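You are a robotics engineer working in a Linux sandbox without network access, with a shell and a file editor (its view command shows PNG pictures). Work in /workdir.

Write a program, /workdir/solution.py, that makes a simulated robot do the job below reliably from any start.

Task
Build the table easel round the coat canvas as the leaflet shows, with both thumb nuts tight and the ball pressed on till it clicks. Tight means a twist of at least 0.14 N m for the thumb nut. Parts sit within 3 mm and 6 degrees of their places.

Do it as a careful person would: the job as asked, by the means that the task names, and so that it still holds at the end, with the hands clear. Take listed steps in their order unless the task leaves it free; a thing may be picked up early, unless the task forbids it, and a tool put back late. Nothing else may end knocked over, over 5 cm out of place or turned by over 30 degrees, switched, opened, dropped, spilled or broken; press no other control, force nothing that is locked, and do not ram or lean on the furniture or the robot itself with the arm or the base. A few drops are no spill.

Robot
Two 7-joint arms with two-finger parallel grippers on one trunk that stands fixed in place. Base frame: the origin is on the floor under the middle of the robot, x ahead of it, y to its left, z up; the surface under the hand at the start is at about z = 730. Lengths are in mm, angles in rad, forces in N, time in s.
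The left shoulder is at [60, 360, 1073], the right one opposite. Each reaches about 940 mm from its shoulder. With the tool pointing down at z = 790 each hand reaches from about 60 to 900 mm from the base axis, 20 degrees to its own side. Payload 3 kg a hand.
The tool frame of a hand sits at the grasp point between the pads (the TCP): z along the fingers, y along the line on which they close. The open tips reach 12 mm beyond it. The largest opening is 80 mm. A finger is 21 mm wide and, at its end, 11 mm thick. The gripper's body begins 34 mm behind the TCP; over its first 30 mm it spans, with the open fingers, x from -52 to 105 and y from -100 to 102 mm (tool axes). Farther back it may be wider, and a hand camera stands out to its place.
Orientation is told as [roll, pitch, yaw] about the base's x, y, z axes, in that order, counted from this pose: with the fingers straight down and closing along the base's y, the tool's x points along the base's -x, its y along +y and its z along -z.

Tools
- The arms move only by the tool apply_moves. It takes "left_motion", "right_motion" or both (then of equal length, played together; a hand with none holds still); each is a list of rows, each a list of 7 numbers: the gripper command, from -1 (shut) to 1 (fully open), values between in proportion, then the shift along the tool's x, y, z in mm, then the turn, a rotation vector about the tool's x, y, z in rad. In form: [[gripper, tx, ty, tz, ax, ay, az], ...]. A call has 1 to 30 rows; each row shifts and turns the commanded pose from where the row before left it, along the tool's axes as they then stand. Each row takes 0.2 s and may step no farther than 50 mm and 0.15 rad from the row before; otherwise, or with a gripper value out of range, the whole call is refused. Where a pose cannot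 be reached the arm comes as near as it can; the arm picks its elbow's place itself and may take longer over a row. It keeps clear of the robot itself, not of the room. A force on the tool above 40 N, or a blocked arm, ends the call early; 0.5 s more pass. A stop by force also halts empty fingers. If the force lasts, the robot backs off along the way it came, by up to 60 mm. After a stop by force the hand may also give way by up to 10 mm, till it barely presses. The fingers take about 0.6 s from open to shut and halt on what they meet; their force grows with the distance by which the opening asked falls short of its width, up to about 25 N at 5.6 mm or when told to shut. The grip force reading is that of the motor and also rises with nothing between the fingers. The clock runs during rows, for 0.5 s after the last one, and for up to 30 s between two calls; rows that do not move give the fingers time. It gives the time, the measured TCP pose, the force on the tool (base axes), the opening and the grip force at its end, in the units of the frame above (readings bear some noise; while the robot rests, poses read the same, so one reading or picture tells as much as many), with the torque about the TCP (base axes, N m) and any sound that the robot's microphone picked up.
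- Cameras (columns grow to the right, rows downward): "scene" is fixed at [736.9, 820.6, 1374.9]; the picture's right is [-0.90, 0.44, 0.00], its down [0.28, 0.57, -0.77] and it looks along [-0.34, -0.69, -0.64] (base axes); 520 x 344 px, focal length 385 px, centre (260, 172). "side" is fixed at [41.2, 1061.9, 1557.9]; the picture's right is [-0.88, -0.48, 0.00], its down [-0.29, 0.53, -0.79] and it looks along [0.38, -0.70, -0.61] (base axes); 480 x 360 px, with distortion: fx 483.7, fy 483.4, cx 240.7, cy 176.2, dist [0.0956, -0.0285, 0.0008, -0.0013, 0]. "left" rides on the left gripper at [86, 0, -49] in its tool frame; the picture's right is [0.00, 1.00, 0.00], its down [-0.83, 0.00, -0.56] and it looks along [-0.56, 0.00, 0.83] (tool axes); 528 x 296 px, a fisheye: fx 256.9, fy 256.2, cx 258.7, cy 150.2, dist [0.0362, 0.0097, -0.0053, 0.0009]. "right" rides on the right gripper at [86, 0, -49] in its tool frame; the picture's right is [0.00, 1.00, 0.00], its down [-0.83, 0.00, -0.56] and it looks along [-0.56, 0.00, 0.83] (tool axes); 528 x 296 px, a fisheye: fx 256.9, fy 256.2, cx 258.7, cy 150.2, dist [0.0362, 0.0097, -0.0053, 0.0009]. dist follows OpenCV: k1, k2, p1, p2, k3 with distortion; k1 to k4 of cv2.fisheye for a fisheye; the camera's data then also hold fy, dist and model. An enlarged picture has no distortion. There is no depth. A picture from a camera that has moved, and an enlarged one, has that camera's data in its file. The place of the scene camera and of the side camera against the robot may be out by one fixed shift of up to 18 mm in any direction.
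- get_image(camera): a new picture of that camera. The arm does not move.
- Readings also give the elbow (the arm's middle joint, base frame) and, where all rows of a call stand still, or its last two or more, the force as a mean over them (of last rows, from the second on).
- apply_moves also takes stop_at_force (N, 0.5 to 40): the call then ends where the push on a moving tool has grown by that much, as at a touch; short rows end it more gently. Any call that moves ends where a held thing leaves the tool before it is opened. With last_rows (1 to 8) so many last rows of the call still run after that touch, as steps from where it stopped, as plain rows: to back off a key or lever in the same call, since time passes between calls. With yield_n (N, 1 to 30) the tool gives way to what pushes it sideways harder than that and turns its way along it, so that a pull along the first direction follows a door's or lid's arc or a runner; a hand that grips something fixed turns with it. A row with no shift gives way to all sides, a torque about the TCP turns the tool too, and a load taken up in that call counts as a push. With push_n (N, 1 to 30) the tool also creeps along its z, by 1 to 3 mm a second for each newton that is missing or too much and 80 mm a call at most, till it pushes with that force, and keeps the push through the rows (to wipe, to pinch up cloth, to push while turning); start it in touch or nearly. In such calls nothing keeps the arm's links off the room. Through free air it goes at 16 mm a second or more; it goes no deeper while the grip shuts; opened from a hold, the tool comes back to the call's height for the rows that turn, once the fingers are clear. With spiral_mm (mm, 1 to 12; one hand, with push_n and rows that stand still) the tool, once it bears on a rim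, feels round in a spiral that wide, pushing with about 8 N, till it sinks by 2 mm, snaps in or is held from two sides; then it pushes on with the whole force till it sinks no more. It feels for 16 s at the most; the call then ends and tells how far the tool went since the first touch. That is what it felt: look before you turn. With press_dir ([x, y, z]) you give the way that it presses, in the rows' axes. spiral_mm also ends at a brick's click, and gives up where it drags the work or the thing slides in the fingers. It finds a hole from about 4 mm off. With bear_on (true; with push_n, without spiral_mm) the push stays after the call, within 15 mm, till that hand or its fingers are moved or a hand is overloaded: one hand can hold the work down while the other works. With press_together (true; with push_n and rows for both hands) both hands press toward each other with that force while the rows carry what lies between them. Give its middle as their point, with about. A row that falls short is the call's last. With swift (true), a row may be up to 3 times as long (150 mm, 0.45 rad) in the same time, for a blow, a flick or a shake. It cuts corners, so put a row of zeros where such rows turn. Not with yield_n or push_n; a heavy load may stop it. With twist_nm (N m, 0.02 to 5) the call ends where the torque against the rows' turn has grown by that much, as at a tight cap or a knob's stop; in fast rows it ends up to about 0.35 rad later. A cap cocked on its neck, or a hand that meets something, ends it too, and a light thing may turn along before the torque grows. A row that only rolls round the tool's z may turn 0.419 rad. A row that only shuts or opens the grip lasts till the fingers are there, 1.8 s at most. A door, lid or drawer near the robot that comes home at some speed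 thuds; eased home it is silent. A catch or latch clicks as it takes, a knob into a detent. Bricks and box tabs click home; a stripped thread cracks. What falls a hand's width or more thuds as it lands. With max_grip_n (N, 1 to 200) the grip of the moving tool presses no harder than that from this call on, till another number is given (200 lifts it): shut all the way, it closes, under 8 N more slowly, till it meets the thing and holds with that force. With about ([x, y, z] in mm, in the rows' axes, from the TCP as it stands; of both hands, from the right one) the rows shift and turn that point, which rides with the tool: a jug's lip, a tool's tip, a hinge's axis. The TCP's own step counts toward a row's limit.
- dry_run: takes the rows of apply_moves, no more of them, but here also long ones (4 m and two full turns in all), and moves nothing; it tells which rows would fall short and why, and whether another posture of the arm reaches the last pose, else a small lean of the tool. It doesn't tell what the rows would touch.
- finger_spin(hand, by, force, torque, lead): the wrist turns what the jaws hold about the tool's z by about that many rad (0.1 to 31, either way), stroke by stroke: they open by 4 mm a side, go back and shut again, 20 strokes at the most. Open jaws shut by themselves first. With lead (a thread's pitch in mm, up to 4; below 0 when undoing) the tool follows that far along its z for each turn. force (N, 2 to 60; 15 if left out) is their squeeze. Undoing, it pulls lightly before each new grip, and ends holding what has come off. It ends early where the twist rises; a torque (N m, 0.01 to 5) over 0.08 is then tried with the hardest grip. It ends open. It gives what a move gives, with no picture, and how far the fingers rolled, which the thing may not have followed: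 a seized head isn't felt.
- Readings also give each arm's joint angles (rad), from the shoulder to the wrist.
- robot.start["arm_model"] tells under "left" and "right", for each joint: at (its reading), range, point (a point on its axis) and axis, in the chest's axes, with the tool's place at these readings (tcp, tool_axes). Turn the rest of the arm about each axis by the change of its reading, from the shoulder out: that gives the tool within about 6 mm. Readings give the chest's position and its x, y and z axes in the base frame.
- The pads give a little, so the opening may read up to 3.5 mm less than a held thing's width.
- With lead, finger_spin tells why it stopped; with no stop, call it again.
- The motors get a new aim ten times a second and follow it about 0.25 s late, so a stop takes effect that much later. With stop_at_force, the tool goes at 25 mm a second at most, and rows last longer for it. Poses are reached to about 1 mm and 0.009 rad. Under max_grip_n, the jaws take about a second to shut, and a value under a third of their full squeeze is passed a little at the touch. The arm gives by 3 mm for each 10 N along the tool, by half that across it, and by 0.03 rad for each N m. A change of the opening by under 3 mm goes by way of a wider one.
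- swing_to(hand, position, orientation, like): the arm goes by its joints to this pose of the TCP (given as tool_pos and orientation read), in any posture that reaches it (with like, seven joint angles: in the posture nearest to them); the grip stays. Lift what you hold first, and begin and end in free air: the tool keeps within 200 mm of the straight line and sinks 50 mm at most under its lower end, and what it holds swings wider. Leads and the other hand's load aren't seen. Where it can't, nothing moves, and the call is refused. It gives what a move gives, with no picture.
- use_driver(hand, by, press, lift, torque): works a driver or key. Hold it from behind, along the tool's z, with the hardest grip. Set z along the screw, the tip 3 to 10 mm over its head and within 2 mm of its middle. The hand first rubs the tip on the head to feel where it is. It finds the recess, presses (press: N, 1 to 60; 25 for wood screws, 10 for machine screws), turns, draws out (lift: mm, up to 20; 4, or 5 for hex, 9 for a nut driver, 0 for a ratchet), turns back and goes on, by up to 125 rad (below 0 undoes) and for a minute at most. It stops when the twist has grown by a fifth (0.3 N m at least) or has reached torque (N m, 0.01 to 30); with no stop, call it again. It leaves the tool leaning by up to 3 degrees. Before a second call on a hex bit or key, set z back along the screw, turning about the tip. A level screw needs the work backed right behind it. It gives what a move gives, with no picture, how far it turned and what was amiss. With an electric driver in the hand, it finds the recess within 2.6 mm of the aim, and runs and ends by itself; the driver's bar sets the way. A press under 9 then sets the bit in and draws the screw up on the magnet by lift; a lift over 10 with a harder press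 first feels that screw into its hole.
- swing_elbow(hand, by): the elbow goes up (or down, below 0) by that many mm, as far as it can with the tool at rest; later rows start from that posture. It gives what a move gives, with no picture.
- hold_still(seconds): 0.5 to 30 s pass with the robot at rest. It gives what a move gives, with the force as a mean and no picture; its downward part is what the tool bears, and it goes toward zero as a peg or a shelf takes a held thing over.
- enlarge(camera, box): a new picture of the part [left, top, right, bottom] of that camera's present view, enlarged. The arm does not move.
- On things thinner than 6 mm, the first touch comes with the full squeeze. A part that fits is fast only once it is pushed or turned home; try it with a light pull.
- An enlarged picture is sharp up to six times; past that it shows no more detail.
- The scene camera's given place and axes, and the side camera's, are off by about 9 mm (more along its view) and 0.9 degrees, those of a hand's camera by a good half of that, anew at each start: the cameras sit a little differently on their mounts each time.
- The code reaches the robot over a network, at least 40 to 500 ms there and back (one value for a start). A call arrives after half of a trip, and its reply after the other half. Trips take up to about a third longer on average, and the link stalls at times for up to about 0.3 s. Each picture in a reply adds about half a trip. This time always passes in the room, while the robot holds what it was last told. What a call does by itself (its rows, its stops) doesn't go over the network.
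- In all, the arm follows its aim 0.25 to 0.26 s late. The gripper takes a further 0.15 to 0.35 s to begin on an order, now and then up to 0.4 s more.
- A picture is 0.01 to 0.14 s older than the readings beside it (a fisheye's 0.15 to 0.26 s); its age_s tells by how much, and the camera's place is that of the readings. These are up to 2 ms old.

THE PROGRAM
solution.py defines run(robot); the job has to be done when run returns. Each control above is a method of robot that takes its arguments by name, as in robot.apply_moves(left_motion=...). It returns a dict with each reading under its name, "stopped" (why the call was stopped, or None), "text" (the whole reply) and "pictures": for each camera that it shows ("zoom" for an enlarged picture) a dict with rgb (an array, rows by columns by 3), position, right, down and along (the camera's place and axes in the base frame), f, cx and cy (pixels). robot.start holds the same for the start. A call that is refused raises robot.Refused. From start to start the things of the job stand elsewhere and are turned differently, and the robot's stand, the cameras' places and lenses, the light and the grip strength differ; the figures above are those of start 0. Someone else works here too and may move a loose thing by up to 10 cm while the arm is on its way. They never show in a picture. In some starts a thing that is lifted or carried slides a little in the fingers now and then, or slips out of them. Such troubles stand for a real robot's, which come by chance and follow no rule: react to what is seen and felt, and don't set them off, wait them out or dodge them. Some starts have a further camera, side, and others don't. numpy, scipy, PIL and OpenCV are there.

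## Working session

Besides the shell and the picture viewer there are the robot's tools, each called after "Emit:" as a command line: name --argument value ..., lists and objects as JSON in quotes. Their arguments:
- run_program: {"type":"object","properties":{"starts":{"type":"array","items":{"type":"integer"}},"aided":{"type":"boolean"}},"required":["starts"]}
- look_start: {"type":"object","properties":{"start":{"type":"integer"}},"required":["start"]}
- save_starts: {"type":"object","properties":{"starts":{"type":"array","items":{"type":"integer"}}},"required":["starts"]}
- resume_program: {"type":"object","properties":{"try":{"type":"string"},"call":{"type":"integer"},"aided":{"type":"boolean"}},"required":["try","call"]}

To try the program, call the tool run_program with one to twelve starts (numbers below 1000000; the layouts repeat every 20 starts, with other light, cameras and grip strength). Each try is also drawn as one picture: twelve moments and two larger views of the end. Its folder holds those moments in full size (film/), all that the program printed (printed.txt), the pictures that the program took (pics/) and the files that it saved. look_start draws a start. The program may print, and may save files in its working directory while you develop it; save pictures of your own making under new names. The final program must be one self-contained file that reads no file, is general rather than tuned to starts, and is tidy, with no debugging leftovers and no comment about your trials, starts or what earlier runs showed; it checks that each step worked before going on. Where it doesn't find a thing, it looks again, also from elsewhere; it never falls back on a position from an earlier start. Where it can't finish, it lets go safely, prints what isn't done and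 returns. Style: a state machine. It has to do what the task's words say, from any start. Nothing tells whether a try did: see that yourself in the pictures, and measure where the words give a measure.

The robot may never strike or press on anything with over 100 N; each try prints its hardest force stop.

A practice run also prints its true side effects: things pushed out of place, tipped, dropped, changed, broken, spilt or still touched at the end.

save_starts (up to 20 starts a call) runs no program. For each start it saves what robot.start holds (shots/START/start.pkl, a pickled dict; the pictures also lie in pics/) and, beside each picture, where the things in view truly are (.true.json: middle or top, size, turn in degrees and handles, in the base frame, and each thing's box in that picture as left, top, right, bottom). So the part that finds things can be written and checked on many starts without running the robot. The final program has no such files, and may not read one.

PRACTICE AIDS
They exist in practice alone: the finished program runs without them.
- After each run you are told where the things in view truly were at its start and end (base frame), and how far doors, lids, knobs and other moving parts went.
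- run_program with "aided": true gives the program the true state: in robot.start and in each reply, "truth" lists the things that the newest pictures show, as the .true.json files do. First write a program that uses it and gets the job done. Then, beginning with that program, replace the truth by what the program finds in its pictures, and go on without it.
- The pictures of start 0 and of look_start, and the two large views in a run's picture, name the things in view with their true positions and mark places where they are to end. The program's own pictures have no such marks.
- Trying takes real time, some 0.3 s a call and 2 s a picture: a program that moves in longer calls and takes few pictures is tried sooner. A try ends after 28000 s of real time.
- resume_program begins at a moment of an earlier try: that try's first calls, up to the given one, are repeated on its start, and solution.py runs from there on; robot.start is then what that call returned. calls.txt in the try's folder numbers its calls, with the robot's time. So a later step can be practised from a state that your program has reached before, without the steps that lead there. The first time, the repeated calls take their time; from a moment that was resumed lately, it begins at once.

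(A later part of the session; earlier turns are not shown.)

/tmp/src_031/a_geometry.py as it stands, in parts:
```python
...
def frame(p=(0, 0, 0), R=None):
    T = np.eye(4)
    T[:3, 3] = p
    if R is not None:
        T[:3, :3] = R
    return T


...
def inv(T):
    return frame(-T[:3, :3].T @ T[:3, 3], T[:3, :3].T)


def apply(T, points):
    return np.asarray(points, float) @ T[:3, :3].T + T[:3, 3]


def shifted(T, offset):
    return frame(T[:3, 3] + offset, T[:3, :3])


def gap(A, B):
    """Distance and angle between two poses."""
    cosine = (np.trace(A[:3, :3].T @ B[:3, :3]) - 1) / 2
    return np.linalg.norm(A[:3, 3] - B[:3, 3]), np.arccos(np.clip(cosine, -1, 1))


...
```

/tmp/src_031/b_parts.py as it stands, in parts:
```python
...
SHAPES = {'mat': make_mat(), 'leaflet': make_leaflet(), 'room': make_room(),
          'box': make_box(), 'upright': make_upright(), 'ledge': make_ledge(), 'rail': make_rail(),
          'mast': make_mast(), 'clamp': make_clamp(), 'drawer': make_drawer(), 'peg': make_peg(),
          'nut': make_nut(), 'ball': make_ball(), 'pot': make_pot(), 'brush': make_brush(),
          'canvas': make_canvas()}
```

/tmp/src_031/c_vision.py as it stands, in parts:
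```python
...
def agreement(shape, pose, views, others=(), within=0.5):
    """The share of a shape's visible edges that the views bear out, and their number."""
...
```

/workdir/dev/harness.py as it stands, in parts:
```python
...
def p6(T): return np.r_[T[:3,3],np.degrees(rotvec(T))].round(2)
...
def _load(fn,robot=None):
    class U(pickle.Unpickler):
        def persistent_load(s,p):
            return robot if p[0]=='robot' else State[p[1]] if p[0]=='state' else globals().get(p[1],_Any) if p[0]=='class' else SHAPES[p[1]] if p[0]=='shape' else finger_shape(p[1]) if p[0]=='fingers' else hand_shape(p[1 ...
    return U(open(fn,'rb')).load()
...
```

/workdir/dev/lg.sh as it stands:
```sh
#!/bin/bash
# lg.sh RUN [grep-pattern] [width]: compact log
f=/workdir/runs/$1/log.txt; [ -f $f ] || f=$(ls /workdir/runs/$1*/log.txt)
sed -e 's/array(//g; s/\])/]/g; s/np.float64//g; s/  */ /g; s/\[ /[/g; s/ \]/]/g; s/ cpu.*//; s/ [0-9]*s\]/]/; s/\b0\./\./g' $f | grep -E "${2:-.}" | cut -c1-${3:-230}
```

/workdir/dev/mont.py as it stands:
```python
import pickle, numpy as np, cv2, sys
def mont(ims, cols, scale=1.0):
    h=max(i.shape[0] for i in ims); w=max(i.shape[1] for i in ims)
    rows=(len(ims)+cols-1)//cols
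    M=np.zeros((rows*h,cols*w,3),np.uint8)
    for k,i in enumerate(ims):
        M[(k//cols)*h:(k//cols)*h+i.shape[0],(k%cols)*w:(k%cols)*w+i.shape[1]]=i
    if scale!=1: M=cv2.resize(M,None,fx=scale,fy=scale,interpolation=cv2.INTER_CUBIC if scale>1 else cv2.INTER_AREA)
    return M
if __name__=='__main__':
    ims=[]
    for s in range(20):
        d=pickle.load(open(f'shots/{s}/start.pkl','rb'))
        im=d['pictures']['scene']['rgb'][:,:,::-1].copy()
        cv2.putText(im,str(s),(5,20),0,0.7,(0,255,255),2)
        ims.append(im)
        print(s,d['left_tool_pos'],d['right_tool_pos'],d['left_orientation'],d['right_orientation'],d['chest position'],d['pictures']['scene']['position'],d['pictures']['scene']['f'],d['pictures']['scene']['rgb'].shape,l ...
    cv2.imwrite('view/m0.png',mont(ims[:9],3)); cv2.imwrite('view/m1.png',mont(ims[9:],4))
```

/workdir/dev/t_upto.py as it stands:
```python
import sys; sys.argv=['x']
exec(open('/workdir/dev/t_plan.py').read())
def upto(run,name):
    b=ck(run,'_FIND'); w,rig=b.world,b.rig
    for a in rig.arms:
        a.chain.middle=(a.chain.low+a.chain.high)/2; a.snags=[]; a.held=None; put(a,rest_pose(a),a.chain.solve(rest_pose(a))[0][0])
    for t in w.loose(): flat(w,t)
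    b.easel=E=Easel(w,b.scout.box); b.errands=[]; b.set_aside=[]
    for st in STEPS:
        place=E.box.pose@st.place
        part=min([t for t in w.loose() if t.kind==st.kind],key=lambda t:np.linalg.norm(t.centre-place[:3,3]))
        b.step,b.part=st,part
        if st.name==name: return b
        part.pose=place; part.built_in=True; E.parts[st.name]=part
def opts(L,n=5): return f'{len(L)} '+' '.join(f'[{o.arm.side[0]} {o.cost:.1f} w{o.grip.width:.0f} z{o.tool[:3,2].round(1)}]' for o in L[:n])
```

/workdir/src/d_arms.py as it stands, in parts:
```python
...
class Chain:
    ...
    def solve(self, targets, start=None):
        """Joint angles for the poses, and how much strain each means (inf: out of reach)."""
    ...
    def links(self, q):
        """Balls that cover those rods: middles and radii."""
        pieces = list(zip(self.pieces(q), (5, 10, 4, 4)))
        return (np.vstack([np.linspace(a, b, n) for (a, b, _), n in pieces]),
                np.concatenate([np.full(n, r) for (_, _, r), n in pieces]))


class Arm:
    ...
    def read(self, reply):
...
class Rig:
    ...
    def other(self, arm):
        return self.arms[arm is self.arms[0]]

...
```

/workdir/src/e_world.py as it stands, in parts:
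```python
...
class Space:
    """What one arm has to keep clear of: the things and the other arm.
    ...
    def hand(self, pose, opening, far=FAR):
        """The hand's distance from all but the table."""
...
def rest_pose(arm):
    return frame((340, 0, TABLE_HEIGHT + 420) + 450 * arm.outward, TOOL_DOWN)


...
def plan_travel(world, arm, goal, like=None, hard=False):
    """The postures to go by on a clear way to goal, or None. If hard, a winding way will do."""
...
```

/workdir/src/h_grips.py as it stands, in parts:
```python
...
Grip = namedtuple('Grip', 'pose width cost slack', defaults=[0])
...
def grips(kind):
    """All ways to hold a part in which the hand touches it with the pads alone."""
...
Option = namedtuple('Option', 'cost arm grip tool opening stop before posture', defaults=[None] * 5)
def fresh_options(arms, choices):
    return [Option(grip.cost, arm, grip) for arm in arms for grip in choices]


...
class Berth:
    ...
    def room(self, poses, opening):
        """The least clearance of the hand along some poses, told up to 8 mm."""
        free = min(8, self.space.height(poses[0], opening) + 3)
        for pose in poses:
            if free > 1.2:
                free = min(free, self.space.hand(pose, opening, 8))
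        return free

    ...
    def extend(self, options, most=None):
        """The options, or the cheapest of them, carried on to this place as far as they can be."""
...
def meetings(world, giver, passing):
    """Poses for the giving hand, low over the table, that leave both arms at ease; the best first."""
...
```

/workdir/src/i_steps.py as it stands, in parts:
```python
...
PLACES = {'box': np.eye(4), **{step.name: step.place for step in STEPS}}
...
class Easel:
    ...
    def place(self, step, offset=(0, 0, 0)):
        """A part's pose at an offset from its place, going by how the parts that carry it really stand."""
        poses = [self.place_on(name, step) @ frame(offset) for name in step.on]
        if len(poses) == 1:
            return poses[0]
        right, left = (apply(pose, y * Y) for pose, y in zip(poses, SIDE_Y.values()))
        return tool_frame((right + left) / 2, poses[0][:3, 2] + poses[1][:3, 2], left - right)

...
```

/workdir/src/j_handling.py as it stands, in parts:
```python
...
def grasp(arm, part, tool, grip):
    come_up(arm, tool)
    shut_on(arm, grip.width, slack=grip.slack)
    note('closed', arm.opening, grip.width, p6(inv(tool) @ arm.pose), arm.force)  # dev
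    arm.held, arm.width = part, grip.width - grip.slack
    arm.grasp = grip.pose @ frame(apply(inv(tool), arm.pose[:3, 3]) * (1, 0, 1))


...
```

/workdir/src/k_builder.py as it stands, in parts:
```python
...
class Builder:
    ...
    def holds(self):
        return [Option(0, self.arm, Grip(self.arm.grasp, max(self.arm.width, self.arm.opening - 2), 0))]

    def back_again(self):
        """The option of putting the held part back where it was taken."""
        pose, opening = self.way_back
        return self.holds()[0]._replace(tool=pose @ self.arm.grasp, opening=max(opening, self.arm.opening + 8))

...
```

```bash
cd /workdir; sed -n 1,293p src/c_vision.py | grep -nE '^def |^class |    def ' | tr '\n' ';'; sed -n '/^def visible_edges/,$p' src/c_vision.py; sed -n 1,60p src/f_search.py
```

```text
10:class Camera:;13:    def __init__(self):;17:class View:;20:    def __init__(self, picture, camera):;29:    def correct(self, error=np.zeros(6)):;33:    def eye(self):;36:    def project(self, points):;40:    def project_sheet(self, points):;46:    def ray(self, pixels):;50:    def at_height(self, pixels, z):;54:    def scale(self, point):;58:    def contains(self, pixels, margin=0):;62:    def hidden(self, points, others=()):;66:    def tones(self, blur):;73:def screened(eye, points, solids):;87:def camera_pose(picture):;93:def sample(image, pixels):;99:def visible_edges(shape, pose, view, others=()):;114:def nearest_edges(view, pixels, normals, reach):;132:def pixel_rates(view, world, normals):;139:def edge_misses(shape, pose, view, reach, others):;152:def nudge(pose, centre, step):;158:def difference(shape, pose, other):;163:def robust_step(J, residual, weight, spread, prior, drift):;172:def fit(shape, pose, views, reaches=(4, 2.5, 1.5, 1, 0.6, 0.6), sigma=(10, 10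, 10, 0.3, 0.3, 0.3),;193:def agreement(shape, pose, views, others=(), within=0.5):;206:def lever(offset):;213:def certainty(sigma, thing=None, axes=None):;219:def best_fit(shape, starts, views, others, sigma, margin=0.0):;231:def edge_equations(thing, view, reach, screens):;243:def adjust(ties, views, reaches, screens):;282:def calibrate(things, views, reaches):;def visible_edges(shape, pose, view, others=()):
    """A shape's edge points in a view: in its own axes, as pixels, and their normals."""
    centre = apply(pose, shape.centre)
    if not view.contains(view.project(centre), -2 * shape.radius * view.scale(centre)):
        return np.zeros((0, 3)), np.zeros((0, 2)), np.zeros((0, 2))
    points, tangents = shape.edges(apply(inv(pose), view.eye))
    world = apply(pose, points)
    pixels = view.project(world)
    along = view.project(world + tangents @ pose[:3, :3].T) - pixels
    keep = view.contains(pixels, 3) & (np.linalg.norm(along, axis=1) > 0.25 * view.scale(pose[:3, 3]))
    keep[keep] = ~view.hidden(world[keep], others)
    along = unit(along[keep])
    return points[keep], pixels[keep], np.column_stack([-along[:, 1], along[:, 0]])


def nearest_edges(view, pixels, normals, reach):
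    """Offset (pixels) and strength of the picture's edge across each point."""
    step = max(0.7, reach / 10)
    k = np.arange(-np.ceil(reach / step) - 2, np.ceil(reach / step) + 3) * step
    image = view.tones(0.6 if step < 1 else 1.0 if step < 2 else 1.8)
    across = pixels[:, None] + k[None, :, None] * normals[:, None]
    along = max(1.5, step) * np.column_stack([normals[:, 1], -normals[:, 0]])[:, None]
    profile = sum(sample(image, across + s * along).astype(np.float32) for s in (-1, 0, 1)) / (3 * TONE) + 25
    change = (profile[:, 2:] - profile[:, :-2]) / cv2.blur(profile, (9, 1), borderType=cv2.BORDER_REPLICATE)[:, 1:-1]
    change = np.linalg.norm(2 * change - change.mean(2, keepdims=True), axis=2)     # colour counts above brightness
    left, mid, right = change[:, :-2], change[:, 1:-1], change[:, 2:]
    merit = np.sqrt(mid) * np.exp(-0.5 * (k[2:-2] / reach) ** 2) * ((mid >= left) & (mid >= right))
    rows, best = np.arange(len(pixels)), merit.argmax(1)
    a, b, c = left[rows, best], mid[rows, best], right[rows, best]
    offset = k[2:-2][best] + step * np.clip(0.5 * (c - a) / np.maximum(2 * b - a - c, 1e-6), -0.5, 0.5)
    return offset, np.where(merit[rows, best] > 0, np.clip((b - 0.025) / 0.15, 0, 1), 0)


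def pixel_rates(view, world, normals):
    """How far each pixel moves along its normal for a shift of its point."""
    q = (world - view.eye) @ view.pose[:3, :3]
    slope = -(normals * q[:, :2]).sum(1) / q[:, 2]
    return (view.f / q[:, 2:] * np.column_stack([normals, slope])) @ view.pose[:3, :3].T


def edge_misses(shape, pose, view, reach, others):
    """A shape's visible edge points, the directions in which they miss the picture's edges, by how many mm,
    and how strong and how finely drawn those edges are; None if there are no such points.
    """
    points, pixels, normals = visible_edges(shape, pose, view, others)
    if not len(points):
        return None
    offset, strength = nearest_edges(view, pixels, normals, max(reach * view.scale(apply(pose, shape.centre)), 1.5))
    world = apply(pose, points)
    scale = view.scale(world)
    return world, pixel_rates(view, world, normals) / scale[:, None], offset / scale, strength, scale


def nudge(pose, centre, step):
    """Shift a pose by step[:3] and turn it about centre by step[3:]."""
    R = rot(step[3:])
    return frame(R @ (pose[:3, 3] - centre) + centre + step[:3], R @ pose[:3, :3])


def difference(shape, pose, other):
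    """The nudge about a shape's centre that takes it from the other pose to this one."""
    return np.r_[apply(pose, shape.centre) - apply(other, shape.centre), rotvec(pose @ inv(other))]


def robust_step(J, residual, weight, spread, prior, drift):
    """Weighted least squares that pays little heed to outliers."""
    step = np.zeros(J.shape[1])
    for _ in range(4):
        w = weight / (1 + ((residual - J @ step) / spread) ** 2)
        step = np.linalg.solve((J.T * w) @ J + prior, (J.T * w) @ residual - prior @ drift)
    return step


def fit(shape, pose, views, reaches=(4, 2.5, 1.5, 1, 0.6, 0.6), sigma=(10, 10, 10, 0.3, 0.3, 0.3),
        others=()):
    """Move a pose till the shape's edges lie on those of the views.

    reaches: how far (mm) edges are sought in each round; sigma: how far the
    pose is expected to be off along and about the three axes, or its certainty.
    """
    first = pose
    prior = sigma if np.ndim(sigma) == 2 else certainty(sigma)
    for reach in reaches:
        centre = apply(pose, shape.centre)
        found = list(filter(None, (edge_misses(shape, pose, view, reach, others) for view in views)))
        if not found:
            break
        world, rates, misses, strength, scale = map(np.concatenate, zip(*found))
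        step = robust_step(np.hstack([rates, np.cross(world - centre, rates)]), misses,
                           strength / (0.3 ** 2 + scale ** -2), 0.35 * reach, prior, difference(shape, pose, first))
        pose = nudge(pose, centre, step)
    return pose


def agreement(shape, pose, views, others=(), within=0.5):
    """The share of a shape's visible edges that the views bear out, and their number."""
    found = []
    for view in views:
        points, pixels, normals = visible_edges(shape, pose, view, others)
        if len(points):
            near = max(within * view.scale(apply(pose, shape.centre)), 1.2)
            offset, strength = nearest_edges(view, pixels, normals, 1.5 * near)
            found.append(np.sqrt(strength) * np.exp(-0.5 * (offset / near) ** 2))
    found = np.concatenate(found) if found else np.zeros(0)
    return found.sum() / (len(found) + 3), len(found)


def lever(offset):
    """Turns a nudge about one point into the same nudge about another, that lies at an offset from it."""
    A = np.eye(6)
    A[:3, 3:] = np.cross(offset, np.eye(3))
    return A


def certainty(sigma, thing=None, axes=None):
    """The weights of a pose's six errors, from how large they may be along and about some axes."""
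    A = np.eye(6) if axes is None else np.kron(np.eye(2), axes[:3, :3].T) @ lever(axes[:3, 3] - thing.centre)
    return A.T @ np.diag(1 / np.square(sigma, dtype=float)) @ A


def best_fit(shape, starts, views, others, sigma, margin=0.0):
    """The best of the fits from several starting poses, and its agreement. The first has a head start of margin."""
    fits = [fit(shape, pose, views, (4, 3, 2, 1.5, 1), sigma, others) for pose in starts]
    shares = np.array([agreement(shape, pose, views, others, 0.7)[0] for pose in fits])
    best = shares.argmax() if shares.max() > shares[0] + margin else 0
    return fits[best], shares[best]


# A thing is at about this place in its parent's axes (or in the base's, if that is None), with this certainty.
Tie = namedtuple('Tie', 'thing parent place weights')


def edge_equations(thing, view, reach, screens):
    """For each edge point of a thing: its rates for errors of the camera and of the thing, its miss and weight."""
    others = [(other.shape, other.pose) for other in screens if other is not thing]
    found = edge_misses(thing.shape, thing.pose, view, reach, others)
    if not found:
        return None
    (world, rates, misses, strength, scale), R = found, view.pose[:3, :3]
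    seeing = -np.hstack([rates @ R, np.cross(world - view.eye, rates) @ R])
    J = np.hstack([seeing, seeing, rates, np.cross(world - thing.centre, rates)])
    return J, misses, strength / (0.8 ** 2 + scale ** -2)


def adjust(ties, views, reaches, screens):
    """Fit the tied things, the cameras' mounts and each picture's own small error together."""
    things = list(dict.fromkeys(tie.thing for tie in ties))
    cameras = list(dict.fromkeys(view.camera for view in views))
    at = {key: np.arange(6 * i, 6 * i + 6) for i, key in enumerate([*cameras, *views, *things])}
    fixed = block_diag(*[camera.known for camera in cameras], *[certainty(VIEW_ERROR)] * len(views),
                       np.zeros((6 * len(things),) * 2))
    moved = np.zeros(len(fixed))
    for reach in reaches:
        prior, pull = fixed.copy(), -fixed @ moved
        for thing, parent, place, weights in ties:
            J = np.zeros((6, len(fixed)))
            J[:, at[thing]] = np.eye(6)
            if parent:
                J[:, at[parent]], place = -lever(thing.centre - parent.centre), parent.pose @ place
            prior += J.T @ weights @ J
            pull -= J.T @ weights @ difference(thing.shape, thing.pose, place)
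        blocks = [(np.r_[at[view.camera], at[view], at[thing]], edge_equations(thing, view, reach, screens))
                  for view in views for thing in things]
        step = np.zeros(len(fixed))
        for _ in range(4):
            H, g = prior.copy(), pull.copy()
            for columns, (J, miss, weight) in (block for block in blocks if block[1]):
                weighted = J.T * (weight / (1 + ((miss - J @ step[columns]) / (0.4 * reach)) ** 2))
                H[np.ix_(columns, columns)] += weighted @ J
                g[columns] += weighted @ miss
            step = np.linalg.solve(H, g)
        moved += step
        for camera in cameras:
            camera.offset = camera.offset @ frame(step[at[camera]][:3], rot(step[at[camera]][3:]))
        for view in views:
            view.correct(moved[at[view]])
        for thing in things:
            thing.pose = nudge(thing.pose, thing.centre, step[at[thing]])
    spread = np.linalg.inv(H)
    for camera in cameras:
        camera.known = np.linalg.inv(spread[np.ix_(at[camera], at[camera])])


def calibrate(things, views, reaches):
    """Find anew how the cameras sit on the hands, from pictures of the mat and of things that rest on it."""
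    mat, ties = things[0], []
    for view in views:
        view.camera.known = certainty(CAMERA_ERROR)
    for thing in things:
        tilt = 1e-5 if thing.kind in ('mat', 'box') else 0.03
        ties.append(Tie(thing, None, thing.pose, certainty((20, 20, 20, tilt, tilt, 0.1))))
        if thing.kind == 'box':
            place = inv(mat.pose) @ thing.pose
            ties.append(Tie(thing, mat, shifted(place, -place[2, 3] * Z), certainty((99, 99, 0.1, 9, 9, 9))))
    adjust(ties, views, reaches, [thing for thing in things if thing.kind == 'box'])
# ---------------------------------------------------------------------------
# Finding things: by colour and outline first, then by their edges
# ---------------------------------------------------------------------------

MATERIAL = {'box': 'walnut', 'upright': 'beech', 'ledge': 'beech', 'rail': 'beech', 'mast': 'beech',
            'drawer': 'beech', 'clamp': 'walnut', 'ball': 'walnut', 'peg': 'brass', 'nut': 'brass',
            'pot': 'blue', 'brush': 'red'}
# Hue range (degrees in the plane of log red/green and log green/blue) and least saturation.
HUES = {'beech': (28, 78, 0.09), 'walnut': (2, 52, 0.10), 'brass': (60, 135, 0.17), 'blue': (195, 275, 0.13),
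        'red': (-25, 60, 0.15)}
MAT_TINT = np.array([-0.30, 0.03, -0.78])      # the mat against the table: two hues and brightness
# The directions, in its own axes, that may point up when a part lies about.
RESTS = {'box': [Z], 'upright': [Y], 'ledge': [Z, -Z, X, -X], 'rail': [Z, -Z, X], 'mast': [X, Y],
         'drawer': [Z, -Z, Y, -Y], 'clamp': [Z - 0.14 * X, 0.15 * X - Z, X, -X, Y, -Y],
         'ball': [Z, -Z, X, X + Z, X - Z], 'peg': [Z, -Z, X], 'nut': [Z, -Z, X, X + Z],
         'pot': [Z, -Z, X, 2 * Z + X], 'brush': [Z]}
ROUND = {'peg': Z, 'nut': Z, 'ball': Z, 'pot': Z, 'brush': Y}


def ramp(values, low, high):
    return np.clip((values - low) / (high - low), 0, 1)


def tints(view):
    log = np.log(cv2.GaussianBlur(view.rgb.astype(np.float32), (0, 0), 0.8) + 6)
    return np.dstack([log[..., 0] - log[..., 1], log[..., 1] - log[..., 2], log.mean(2)])


def pixel_grid(view, step=1):
    return np.dstack(np.meshgrid(*[np.arange(0, n, step) for n in view.size])).astype(float)


def paint(view, mask, shape, pose, corner=(0, 0)):
    """Mark a shape's outline in a mask whose first pixel is the view's pixel `corner`."""
    for vertices in shape.solids:
        world = apply(pose, vertices)
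        if ((world - view.eye) @ view.pose[:3, 2] > 2).any():
            pixels = np.clip(view.project(world) - corner, -2e4, 2e4)
            cv2.fillConvexPoly(mask, cv2.convexHull(np.round(8 * pixels).astype(np.int32)), 1, shift=3)
    return mask


class Colours:
    """How much each pixel of a view looks like each material, where it may show a loose part."""

    def __init__(self, world, view, known):
        self.view = view
        ground = view.at_height(pixel_grid(view, 4), world.mat.pose[2, 3] - MAT_THICKNESS)
        table = world.on_table(ground) & ((ground - view.eye) @ view.pose[:3, 2] > 0)
        self.free = cv2.resize(table.astype(np.uint8), tuple(view.size), interpolation=cv2.INTER_NEAREST)
        for shape, pose in (*view.screens, *known):
            self.set_aside(shape, pose)
        tint = tints(view)
        on_mat = world.floor(ground) > ground[..., 2] + 1
        whites = (tint[::4, ::4] - on_mat[..., None] * MAT_TINT)[self.free[::4, ::4] > 0]
        white = np.median(whites, 0) if len(whites) > 50 else np.array([0.15, 0.12, 5.1])
        for width in (0.15, 0.08, 0.05, 0.05):
            weight = np.exp(-0.5 * (((whites - white) / (width, width, 0.5)) ** 2).sum(1))
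            white = (weight @ whites + 1e-3 * white) / (weight.sum() + 1e-3)
        tint -= white
```

```bash
cd /workdir; cat > /tmp/t2.py <<'EOF'
import sys; sys.argv=['x']
exec(open('/workdir/dev/t_upto.py').read())
# start 25: hand-over
b=ck('032_start25','head_rail_HAND_OVER'); w,rig=b.world,b.rig; g=b.arm; o=rig.other(g)
print('giver',g.side,p6(g.pose),g.q,'other',p6(o.pose),p6(rest_pose(o)))
sp=Space(w,g); print('room now',sp.room(g.pose,g.q), sp.hand(g.pose,g.opening), sp.links(g.q,g))
for i,pose in enumerate(meetings(w,g,b.option)):
    q,s=g.chain.solve(pose); t=time.time(); way=plan_travel(w,g,pose); t1=time.time()-t
    t=time.time(); way2=plan_travel(w,g,pose,hard=True) if i<3 else 0
    print(p6(pose),q[0],s,sp.room(pose,q[0]),way and len(way),f'{t1:.1f}',way2 and len(way2),f'{time.time()-t:.1f}',flush=True)
    if i>5: break
# start 34: brush
b=ck('032_start34','brush_CARRY'); w,rig=b.world,b.rig; g=b.arm; o=rig.other(g)
print('arm',g.side,p6(g.pose),g.q,'other',p6(o.pose),'grasp',p6(g.grasp),g.width,g.opening)
berth=b.berth(w); print('direct',opts(berth.extend(b.holds())))
for dz in (0,-.3,-.6,-1): 
    h=Option(0,g,Grip(frame((0,-7,-4.5+dz),g.grasp[:3,:3]),10,0)); print(dz,opts(berth.extend([h])))
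put=b.back_again(); goal=shifted(put.tool,60*Z); print(p6(goal),gap(goal,g.pose),put.posture, g.chain.solve(goal,None), Space(w,g).room(g.pose,g.q))
print('all',opts(berth.extend(fresh_options(rig.arms,grips('brush'))),8))
print([ (p6(x.pose),round(x.cost,2)) for x in grips('brush')][:8], len(grips('brush')))
EOF
OPENBLAS_NUM_THREADS=1 python3 /tmp/t2.py
```

```text
giver left [767.5  477.4  809.5  140.86  90.45 -24.83] [-0.28  1.    0.07  1.17  0.23  1.2  -2.34] other [ 339.6  -450.4  1150.     -0.27  179.77    0.18] [ 340. -450. 1150.    0.  180.    0.]
room now [23.32 58.79] 23.31745 29.23344822556858
[ 470.   -240.    930.    134.2    41.    -87.76] [ 0.63  1.01  0.15  1.08  0.93  1.57 -2.07] [0.08] [ 40.   121.95] None 1.5 4 2.4
[ 470.   -240.    930.    111.96   68.11  -74.54] [ 0.63  0.71  0.18  1.62  1.29  1.05 -2.14] [0.14] [ 40.   120.39] None 1.5 3 2.7
[ 540.   -120.    930.    111.96   68.11  -74.54] [ 0.43  0.66  0.14  1.69  1.18  1.22 -2.21] [0.12] [ 40.   120.39] None 1.5 3 3.1
[ 470.   -240.    930.    117.42   60.68  -57.67] [ 0.67  0.64  0.18  1.69  1.29  0.85 -2.32] [0.14] [ 40.   133.81] None 1.7 0 0.0
[ 540.   -120.    930.    104.48   74.96  -91.33] [ 0.39  0.75  0.15  1.59  1.21  1.39 -2.02] [0.12] [ 40.   107.08] None 1.3 0 0.0
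[ 470.   -240.    930.    104.48   74.96  -91.33] [ 0.59  0.78  0.18  1.54  1.32  1.22 -1.97] [0.15] [ 40.   107.08] None 1.2 0 0.0
[ 540.   -120.    930.    117.42   60.68  -57.67] [ 0.47  0.57  0.14  1.78  1.2   1.03 -2.41] [0.12] [ 40.   133.81] None 1.3 0 0.0
arm right [ 642.6  -152.3   816.3  -127.23  127.21   -0.13] [ 0.32  0.58  0.02  1.95 -0.03  0.61 -1.21] other [ 340.1   450.   1150.3     0.27  180.      0.36] grasp [  0.    -6.49  -4.16   0.     0.   -90.  ] 10 8.7
direct 0 
0 1 [r 3.2 w10 z[ 0.6  0.  -0.8]]
-0.3 1 [r 3.2 w10 z[ 0.6  0.  -0.8]]
-0.6 1 [r 3.2 w10 z[ 0.6  0.  -0.8]]
-1 1 [r 3.2 w10 z[ 0.6  0.  -0.8]]
[ 643.03 -151.29  807.07    0.1    -0.03  -90.09] (np.float64(9.294029402795816), np.float64(3.1409995840014155)) None (array([[-0.59,  1.7 ,  1.38,  1.07, -2.07, -0.55, -2.78]]), array([inf])) [40.   65.97]
all 69 [r 3.3 w10 z[ 0.6 -0.2 -0.8]] [r 3.3 w10 z[ 0.6 -0.2 -0.8]] [r 3.4 w10 z[ 0.6  0.  -0.8]] [r 3.4 w10 z[ 0.6  0.  -0.8]] [l 3.5 w10 z[ 0.6  0.2 -0.8]] [r 3.5 w10 z[ 0.6 -0.2 -0.8]] [r 3.5 w10 z[ 0.6 -0.2 -0.8]] [r 3.5 w10 z[ 0.6  0.  -0.8]]
[(array([  0.,  -7.,  -1.,   0.,   0., -90.]), np.float64(0.08)), (array([  0.  ,  -7.  ,  -2.64,   7.85,   7.85, -89.75]), np.float64(0.14)), (array([  0.  ,  -7.  ,  -3.87,  15.69,  15.69, -89.  ]), np.float64(0.19)), (array([  0.  ,  -7.  ,  -4.64,  23.51,  23.51, -87.75]), np.float64(0.23)), (array([  0.  ,  -7.  ,  -4.94,  31.3 ,  31.3 , -85.99]), np.float64(0.28)), (array([  0.  ,  -7.  ,   4.94, 104.09, 104.09, -37.89]), np.float64(0.28)), (array([  0.  ,  -7.  ,   4.64, 110.4 , 110.4 , -29.58]), np.float64(0.23)), (array([  0.  ,  -7.  ,   3.87, 116.4 , 116.4 , -20.53]), np.float64(0.19))] 74
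```

```bash
cd /workdir; cat > /tmp/t3.py <<'EOF'
exec(open('/workdir/dev/lib.py').read())
import glob
for s in (23,30,31,32,33,34,38):
  for f in sorted(glob.glob(f'/workdir/runs/032_start{s}/ck/*clamp_INSERT*'))+sorted(glob.glob(f'/workdir/runs/032_start{s}/ck/*clamp_NEXT*')):
    b=_load(f); E=b.easel; N=E.box.pose@PLACES['clamp']
    cv=E.parts['canvas'].pose; place=E.place(b.step)
    top=apply(inv(N)@cv,[(-8,-22,150),(-8,22,150)]); lip=apply(inv(N)@(place if 'INSERT' in f else b.part.pose),[(-33,-22,-6),(-33,22,-6)])
    print(s,f.split('/')[-1][:-4],'canvas front top',top[:,0].round(1),top[0,2].round(1),'lip',lip[:,0].round(1),'gap',(top[:,0]-lip[:,0]).round(1),'canvas',p6(inv(E.box.pose@PLACES['canvas'])@cv),'mast tilt',p6(inv(E.box.pose@PLACES['mast'])@E.parts['mast'].pose)[[0,4]],'rail',p6(inv(E.box.pose@PLACES['head rail'])@E.parts['head rail'].pose)[[0,4]])
EOF
OPENBLAS_NUM_THREADS=1 python3 /tmp/t3.py; for s in 23 31 32 33 34 38; do echo -n "$s: "; dev/lg.sh 032_start$s '.' 70 | awk '/== clamp INSERT/{f=1} /== clamp CONFIRM/{f=0} f' | grep -E 'fed|caught' | sed -e 's/aside.*//; s/^\[[0-9]*\]//' | tr '\n' ' '; echo; done
cat > /tmp/t4.py <<'EOF'
exec(open('/workdir/dev/lib.py').read())
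import glob,collections
R=collections.defaultdict(list)
for f in sorted(glob.glob('/workdir/runs/032_start*/snap/*[NMY].pkl')):
    run=f.split('/')[3][-2:]
    if run not in ('21','31','33','38','23'): continue
    views,things=_load(f); S=[(SHAPES[k],T) for k,T in things]
    for i,(k,T) in enumerate(things):
        if i<2: continue
        sh,n=agreement(SHAPES[k],T,views,S[:i]+S[i+1:],0.7)
        R[k].append((sh,n,run,f.split('/')[-1][:-4]))
for k,v in R.items():
    v=[x for x in v if x[1]>=25]; v.sort(); print(k,len(v),'median %.2f'%np.median([x[0] for x in v]),' '.join(f'{a:.2f}/{n}@{r}:{t[:6]}' for a,n,r,t in v if r!='21' and a<0.55)[:420])
    print('     21:',' '.join(f'{a:.2f}/{n}:{t[:6]}' for a,n,r,t in sorted(v,key=lambda x:x[3]) if r=='21' and a<0.6)[:420])
EOF
OPENBLAS_NUM_THREADS=1 python3 /tmp/t4.py
```

```text
23 0695_clamp_INSERT canvas front top [-28.3 -27.9] -1.1 lip [-30.4 -30.3] gap [2.1 2.4] canvas [ 0.92  0.68 -1.22 -0.19  0.56 -0.44] mast tilt [0.79 1.91] rail [0.78 0.11]
23 0710_clamp_NEXT_STEP canvas front top [-27.  -27.2] -0.5 lip [-30.5 -30.2] gap [3.4 3. ] canvas [ 0.99 -0.92 -0.8  -0.66  0.91  0.19] mast tilt [0.85 2.35] rail [0.87 0.17]
30 0908_clamp_INSERT canvas front top [-30.4 -29.7] -1.1 lip [-30.9 -31.2] gap [0.5 1.6] canvas [ 1.22  1.08 -0.99  0.18 -0.29 -1.  ] mast tilt [0.18 1.78] rail [0.24 0.12]
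30 0953_clamp_INSERT canvas front top [-29.5 -29.4] -1.0 lip [-30.2 -30.6] gap [0.7 1.3] canvas [ 1.64  0.43 -0.96  0.12 -0.22 -0.21] mast tilt [-0.12  2.76] rail [0.07 0.26]
30 1025_clamp_INSERT canvas front top [-29.2 -29.1] -1.0 lip [-30.1 -30.5] gap [0.9 1.4] canvas [ 2.28  0.17 -0.86  0.12 -0.36 -0.06] mast tilt [-0.1   2.85] rail [-0.04  0.09]
30 1052_clamp_NEXT_STEP canvas front top [-29.3 -28.7] -1.0 lip [-31.4 -32. ] gap [2.1 3.4] canvas [ 1.45  0.5  -1.01 -0.    0.03 -0.85] mast tilt [-0.57  2.11] rail [-0.56 -0.2 ]
31 0952_clamp_INSERT canvas front top [-29.  -28.4] -0.7 lip [-30.5 -30.8] gap [1.5 2.4] canvas [ 1.23 -0.16 -0.63  0.32  0.22 -0.82] mast tilt [0.94 1.45] rail [ 0.85 -0.07]
31 0967_clamp_NEXT_STEP canvas front top [-28.7 -27.5] -1.1 lip [-31.4 -31.9] gap [2.7 4.3] canvas [ 1.17 -0.05 -1.13  0.16  0.47 -1.5 ] mast tilt [0.69 1.15] rail [ 0.81 -0.32]
32 0716_clamp_INSERT canvas front top [-26.7 -26.8] -0.6 lip [-29.3 -29.3] gap [2.6 2.5] canvas [-2.27  1.13 -0.72  0.1   2.29  0.12] mast tilt [0.89 2.86] rail [0.96 0.21]
32 0731_clamp_NEXT_STEP canvas front top [-27.1 -27.2] -1.0 lip [-29.8 -30. ] gap [2.7 2.8] canvas [ 0.15  0.99 -1.09  0.08  1.23  0.06] mast tilt [0.96 2.67] rail [0.98 0.15]
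33 1015_clamp_INSERT canvas front top [-29.6 -29.3] -1.4 lip [-31.1 -31.5] gap [1.4 2.2] canvas [ 0.4   0.9  -1.38  0.03  0.25 -0.51] mast tilt [0.57 1.2 ] rail [0.39 0.3 ]
33 1048_clamp_NEXT_STEP canvas front top [-28.1 -28.7] -1.5 lip [-30.5 -30.9] gap [2.4 2.2] canvas [ 2.88 -1.35 -1.68 -0.56 -0.3   0.78] mast tilt [0.31 2.77] rail [0.6  0.04]
34 0906_clamp_INSERT canvas front top [-29.9 -29.8] -1.1 lip [-30.  -30.9] gap [0.1 1.1] canvas [ 0.24  0.38 -1.18 -0.01  0.16 -0.15] mast tilt [-0.2   2.83] rail [0.06 0.31]
34 0925_clamp_NEXT_STEP canvas front top [-28.6 -29.2] -0.6 lip [-30.7 -31.4] gap [2.1 2.2] canvas [ 0.64 -0.12 -0.69 -0.1   0.37  0.8 ] mast tilt [-0.26  2.96] rail [0.12 0.22]
38 0887_clamp_INSERT canvas front top [-28.9 -28.7] -1.3 lip [-30.5 -31. ] gap [1.6 2.4] canvas [ 1.8   0.82 -1.34 -0.03 -0.03 -0.33] mast tilt [0.56 1.73] rail [ 0.6  -0.19]
38 0908_clamp_NEXT_STEP canvas front top [-28.  -27.7] 1.1 lip [-30.4 -30.8] gap [2.4 3.1] canvas [ 1.65  0.9   0.86 -0.38  0.39 -0.44] mast tilt [0.2  2.77] rail [ 0.48 -0.2 ]
23:  fed 24.03 1 [-.59 .03 .]   fed 3.48 1 [-.25 -.08 .]   caught .01 1 [-.28 .45 .]  
31:  fed 23.42 1 [-.62 -.38 .]   fed 3.54 1 [-.05 -.19 .]   caught .19 1 [-.71 -.42 .]  
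32:  fed 23.1 1 [-.86 -.57 .]   fed 3.19 1 [-.09 -.52 .]   caught -.23 1 [-.35 -.46 .]  
33:  fed 23.25 1 [.44 .33 .]   fed 5.4 1 [.31 .76 .]   caught 5.42 1 [.37 .38 .]   caught 5.4 2 [.29 .78 .]   caught 5.47 3 [.08 .89 .]   caught 5.5 4 [.27 .75 .]   caught 5.58 5 [.78 1.06 .]   caught 5.63 6 [.47 1.08 .]   caught 5.43 7 [.5 .94 .]   caught 5.64 8 [.55 .74 .]   caught 5.47 9 [.08 .86 .]   caught -.15 10 [.99 .59 .]  
34:  caught 27.19 1 [-1.32 -.87 .]   fed 22.46 2 [-.95 .32 .]   caught 4.95 1 [-1.41 -.2 .]   caught 4.69 1 [-1.1 -.63 .]   caught -.13 2 [-.83 .39 .]  
38:  fed 24.55 1 [.25 -.43 .]   fed 5.2 1 [.42 -1.15 .]   caught 5.1 1 [.5 -1.31 .]   caught 5.06 2 [.3 -1.34 .]   caught 5.26 3 [.88 -.95 .]   caught -.39 4 [.36 -.83 .]  
upright 344 median 0.88 0.43/475@31:0252_V 0.48/194@31:0228_V 0.49/463@31:0272_V
     21: 0.43/286:0400_A 0.50/270:0415_A 0.40/215:0432_A 0.30/390:0479_A 0.20/522:0492_A 0.21/520:0535_A 0.25/474:0578_A 0.28/222:0590_C 0.48/373:0596_V 0.17/192:0632_A 0.27/28:0642_C 0.24/47:0648_V 0.19/295:0658_V 0.18/143:0661_V 0.21/385:0674_V
peg 81 median 0.86 
     21: 0.41/54:0400_A 0.32/85:0415_A 0.31/63:0432_A 0.30/150:0479_A 0.24/192:0492_A 0.28/194:0535_A 0.27/133:0578_A 0.17/114:0590_C
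ledge 128 median 0.89 
     21: 0.50/550:0632_A 0.45/1143:0658_V 0.39/490:0661_V 0.58/1101:0674_V
rail 101 median 0.88 
     21: 
mast 51 median 0.88 
     21: 
canvas 54 median 0.83 0.42/108@38:1221_A 0.49/56@38:1227_C
     21: 
clamp 26 median 0.92 
     21: 
ball 0 median nan 
     21: 
drawer 24 median 0.87 
     21: 
pot 11 median 0.82 
     21: 
nut 105 median 0.89 
     21: 
numpy/_core/fromnumeric.py:3860: RuntimeWarning: Mean of empty slice.
  return _methods._mean(a, axis=axis, dtype=dtype,
numpy/_core/_methods.py:144: RuntimeWarning: invalid value encountered in scalar divide
  ret = ret.dtype.type(ret / rcount)
```

```bash
cd /workdir; wc -l src/*.py; cat build.py
```

```text
   233 src/a_geometry.py
   151 src/b_parts.py
   293 src/c_vision.py
   297 src/d_arms.py
   313 src/e_world.py
   312 src/f_search.py
   234 src/g_scout.py
   367 src/h_grips.py
   136 src/i_steps.py
   207 src/j_handling.py
   427 src/k_builder.py
  2970 total
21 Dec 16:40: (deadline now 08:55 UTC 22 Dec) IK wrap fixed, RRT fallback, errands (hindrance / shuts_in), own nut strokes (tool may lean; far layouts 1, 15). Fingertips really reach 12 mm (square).
dev/t_plan.py 030_start3 = offline rehearsal; dev/t_upto.py: upto(run, step name), opts(). Start 15's peg behind the box is out of reach (unsolved).
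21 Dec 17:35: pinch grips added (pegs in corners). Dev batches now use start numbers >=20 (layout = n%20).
"""build.py -> final solution.py ; build.py dev [key=value ...] -> with harness (stop=regex, resume=ckfile, state=, script=)"""
import glob,sys,json,re,os
text='\n\n'.join(open(f).read() for f in sorted(glob.glob('/workdir/src/*.py')))
if sys.argv[1:]:
    text+='\n\n'+open('/workdir/dev/harness.py').read(); cfg={'resume':{}}
    for a in sys.argv[2:]:
        k,v=a.split('=',1)
        if k=='resume':
            run,pat=v.split(':'); f=sorted(glob.glob(f'/workdir/runs/{run}*/ck/*{pat}*'))
            f=f[0]; cfg['resume'][re.search(r'start(\d+)',f).group(1)]=f; print('try',f.split('/')[3],'call',int(os.path.basename(f).split('_')[0]),os.path.basename(f))
        else: cfg[k]='/workdir/'+v if k=='script' else v
    json.dump(cfg,open('/workdir/dev/cfg.json','w'))
else: text=''.join(l for l in text.splitlines(True) if not l.rstrip().endswith('# dev'))
compile(text,'solution.py','exec')
open('/workdir/solution.py','w').write(text)
print(len(text.splitlines()),'lines')
```

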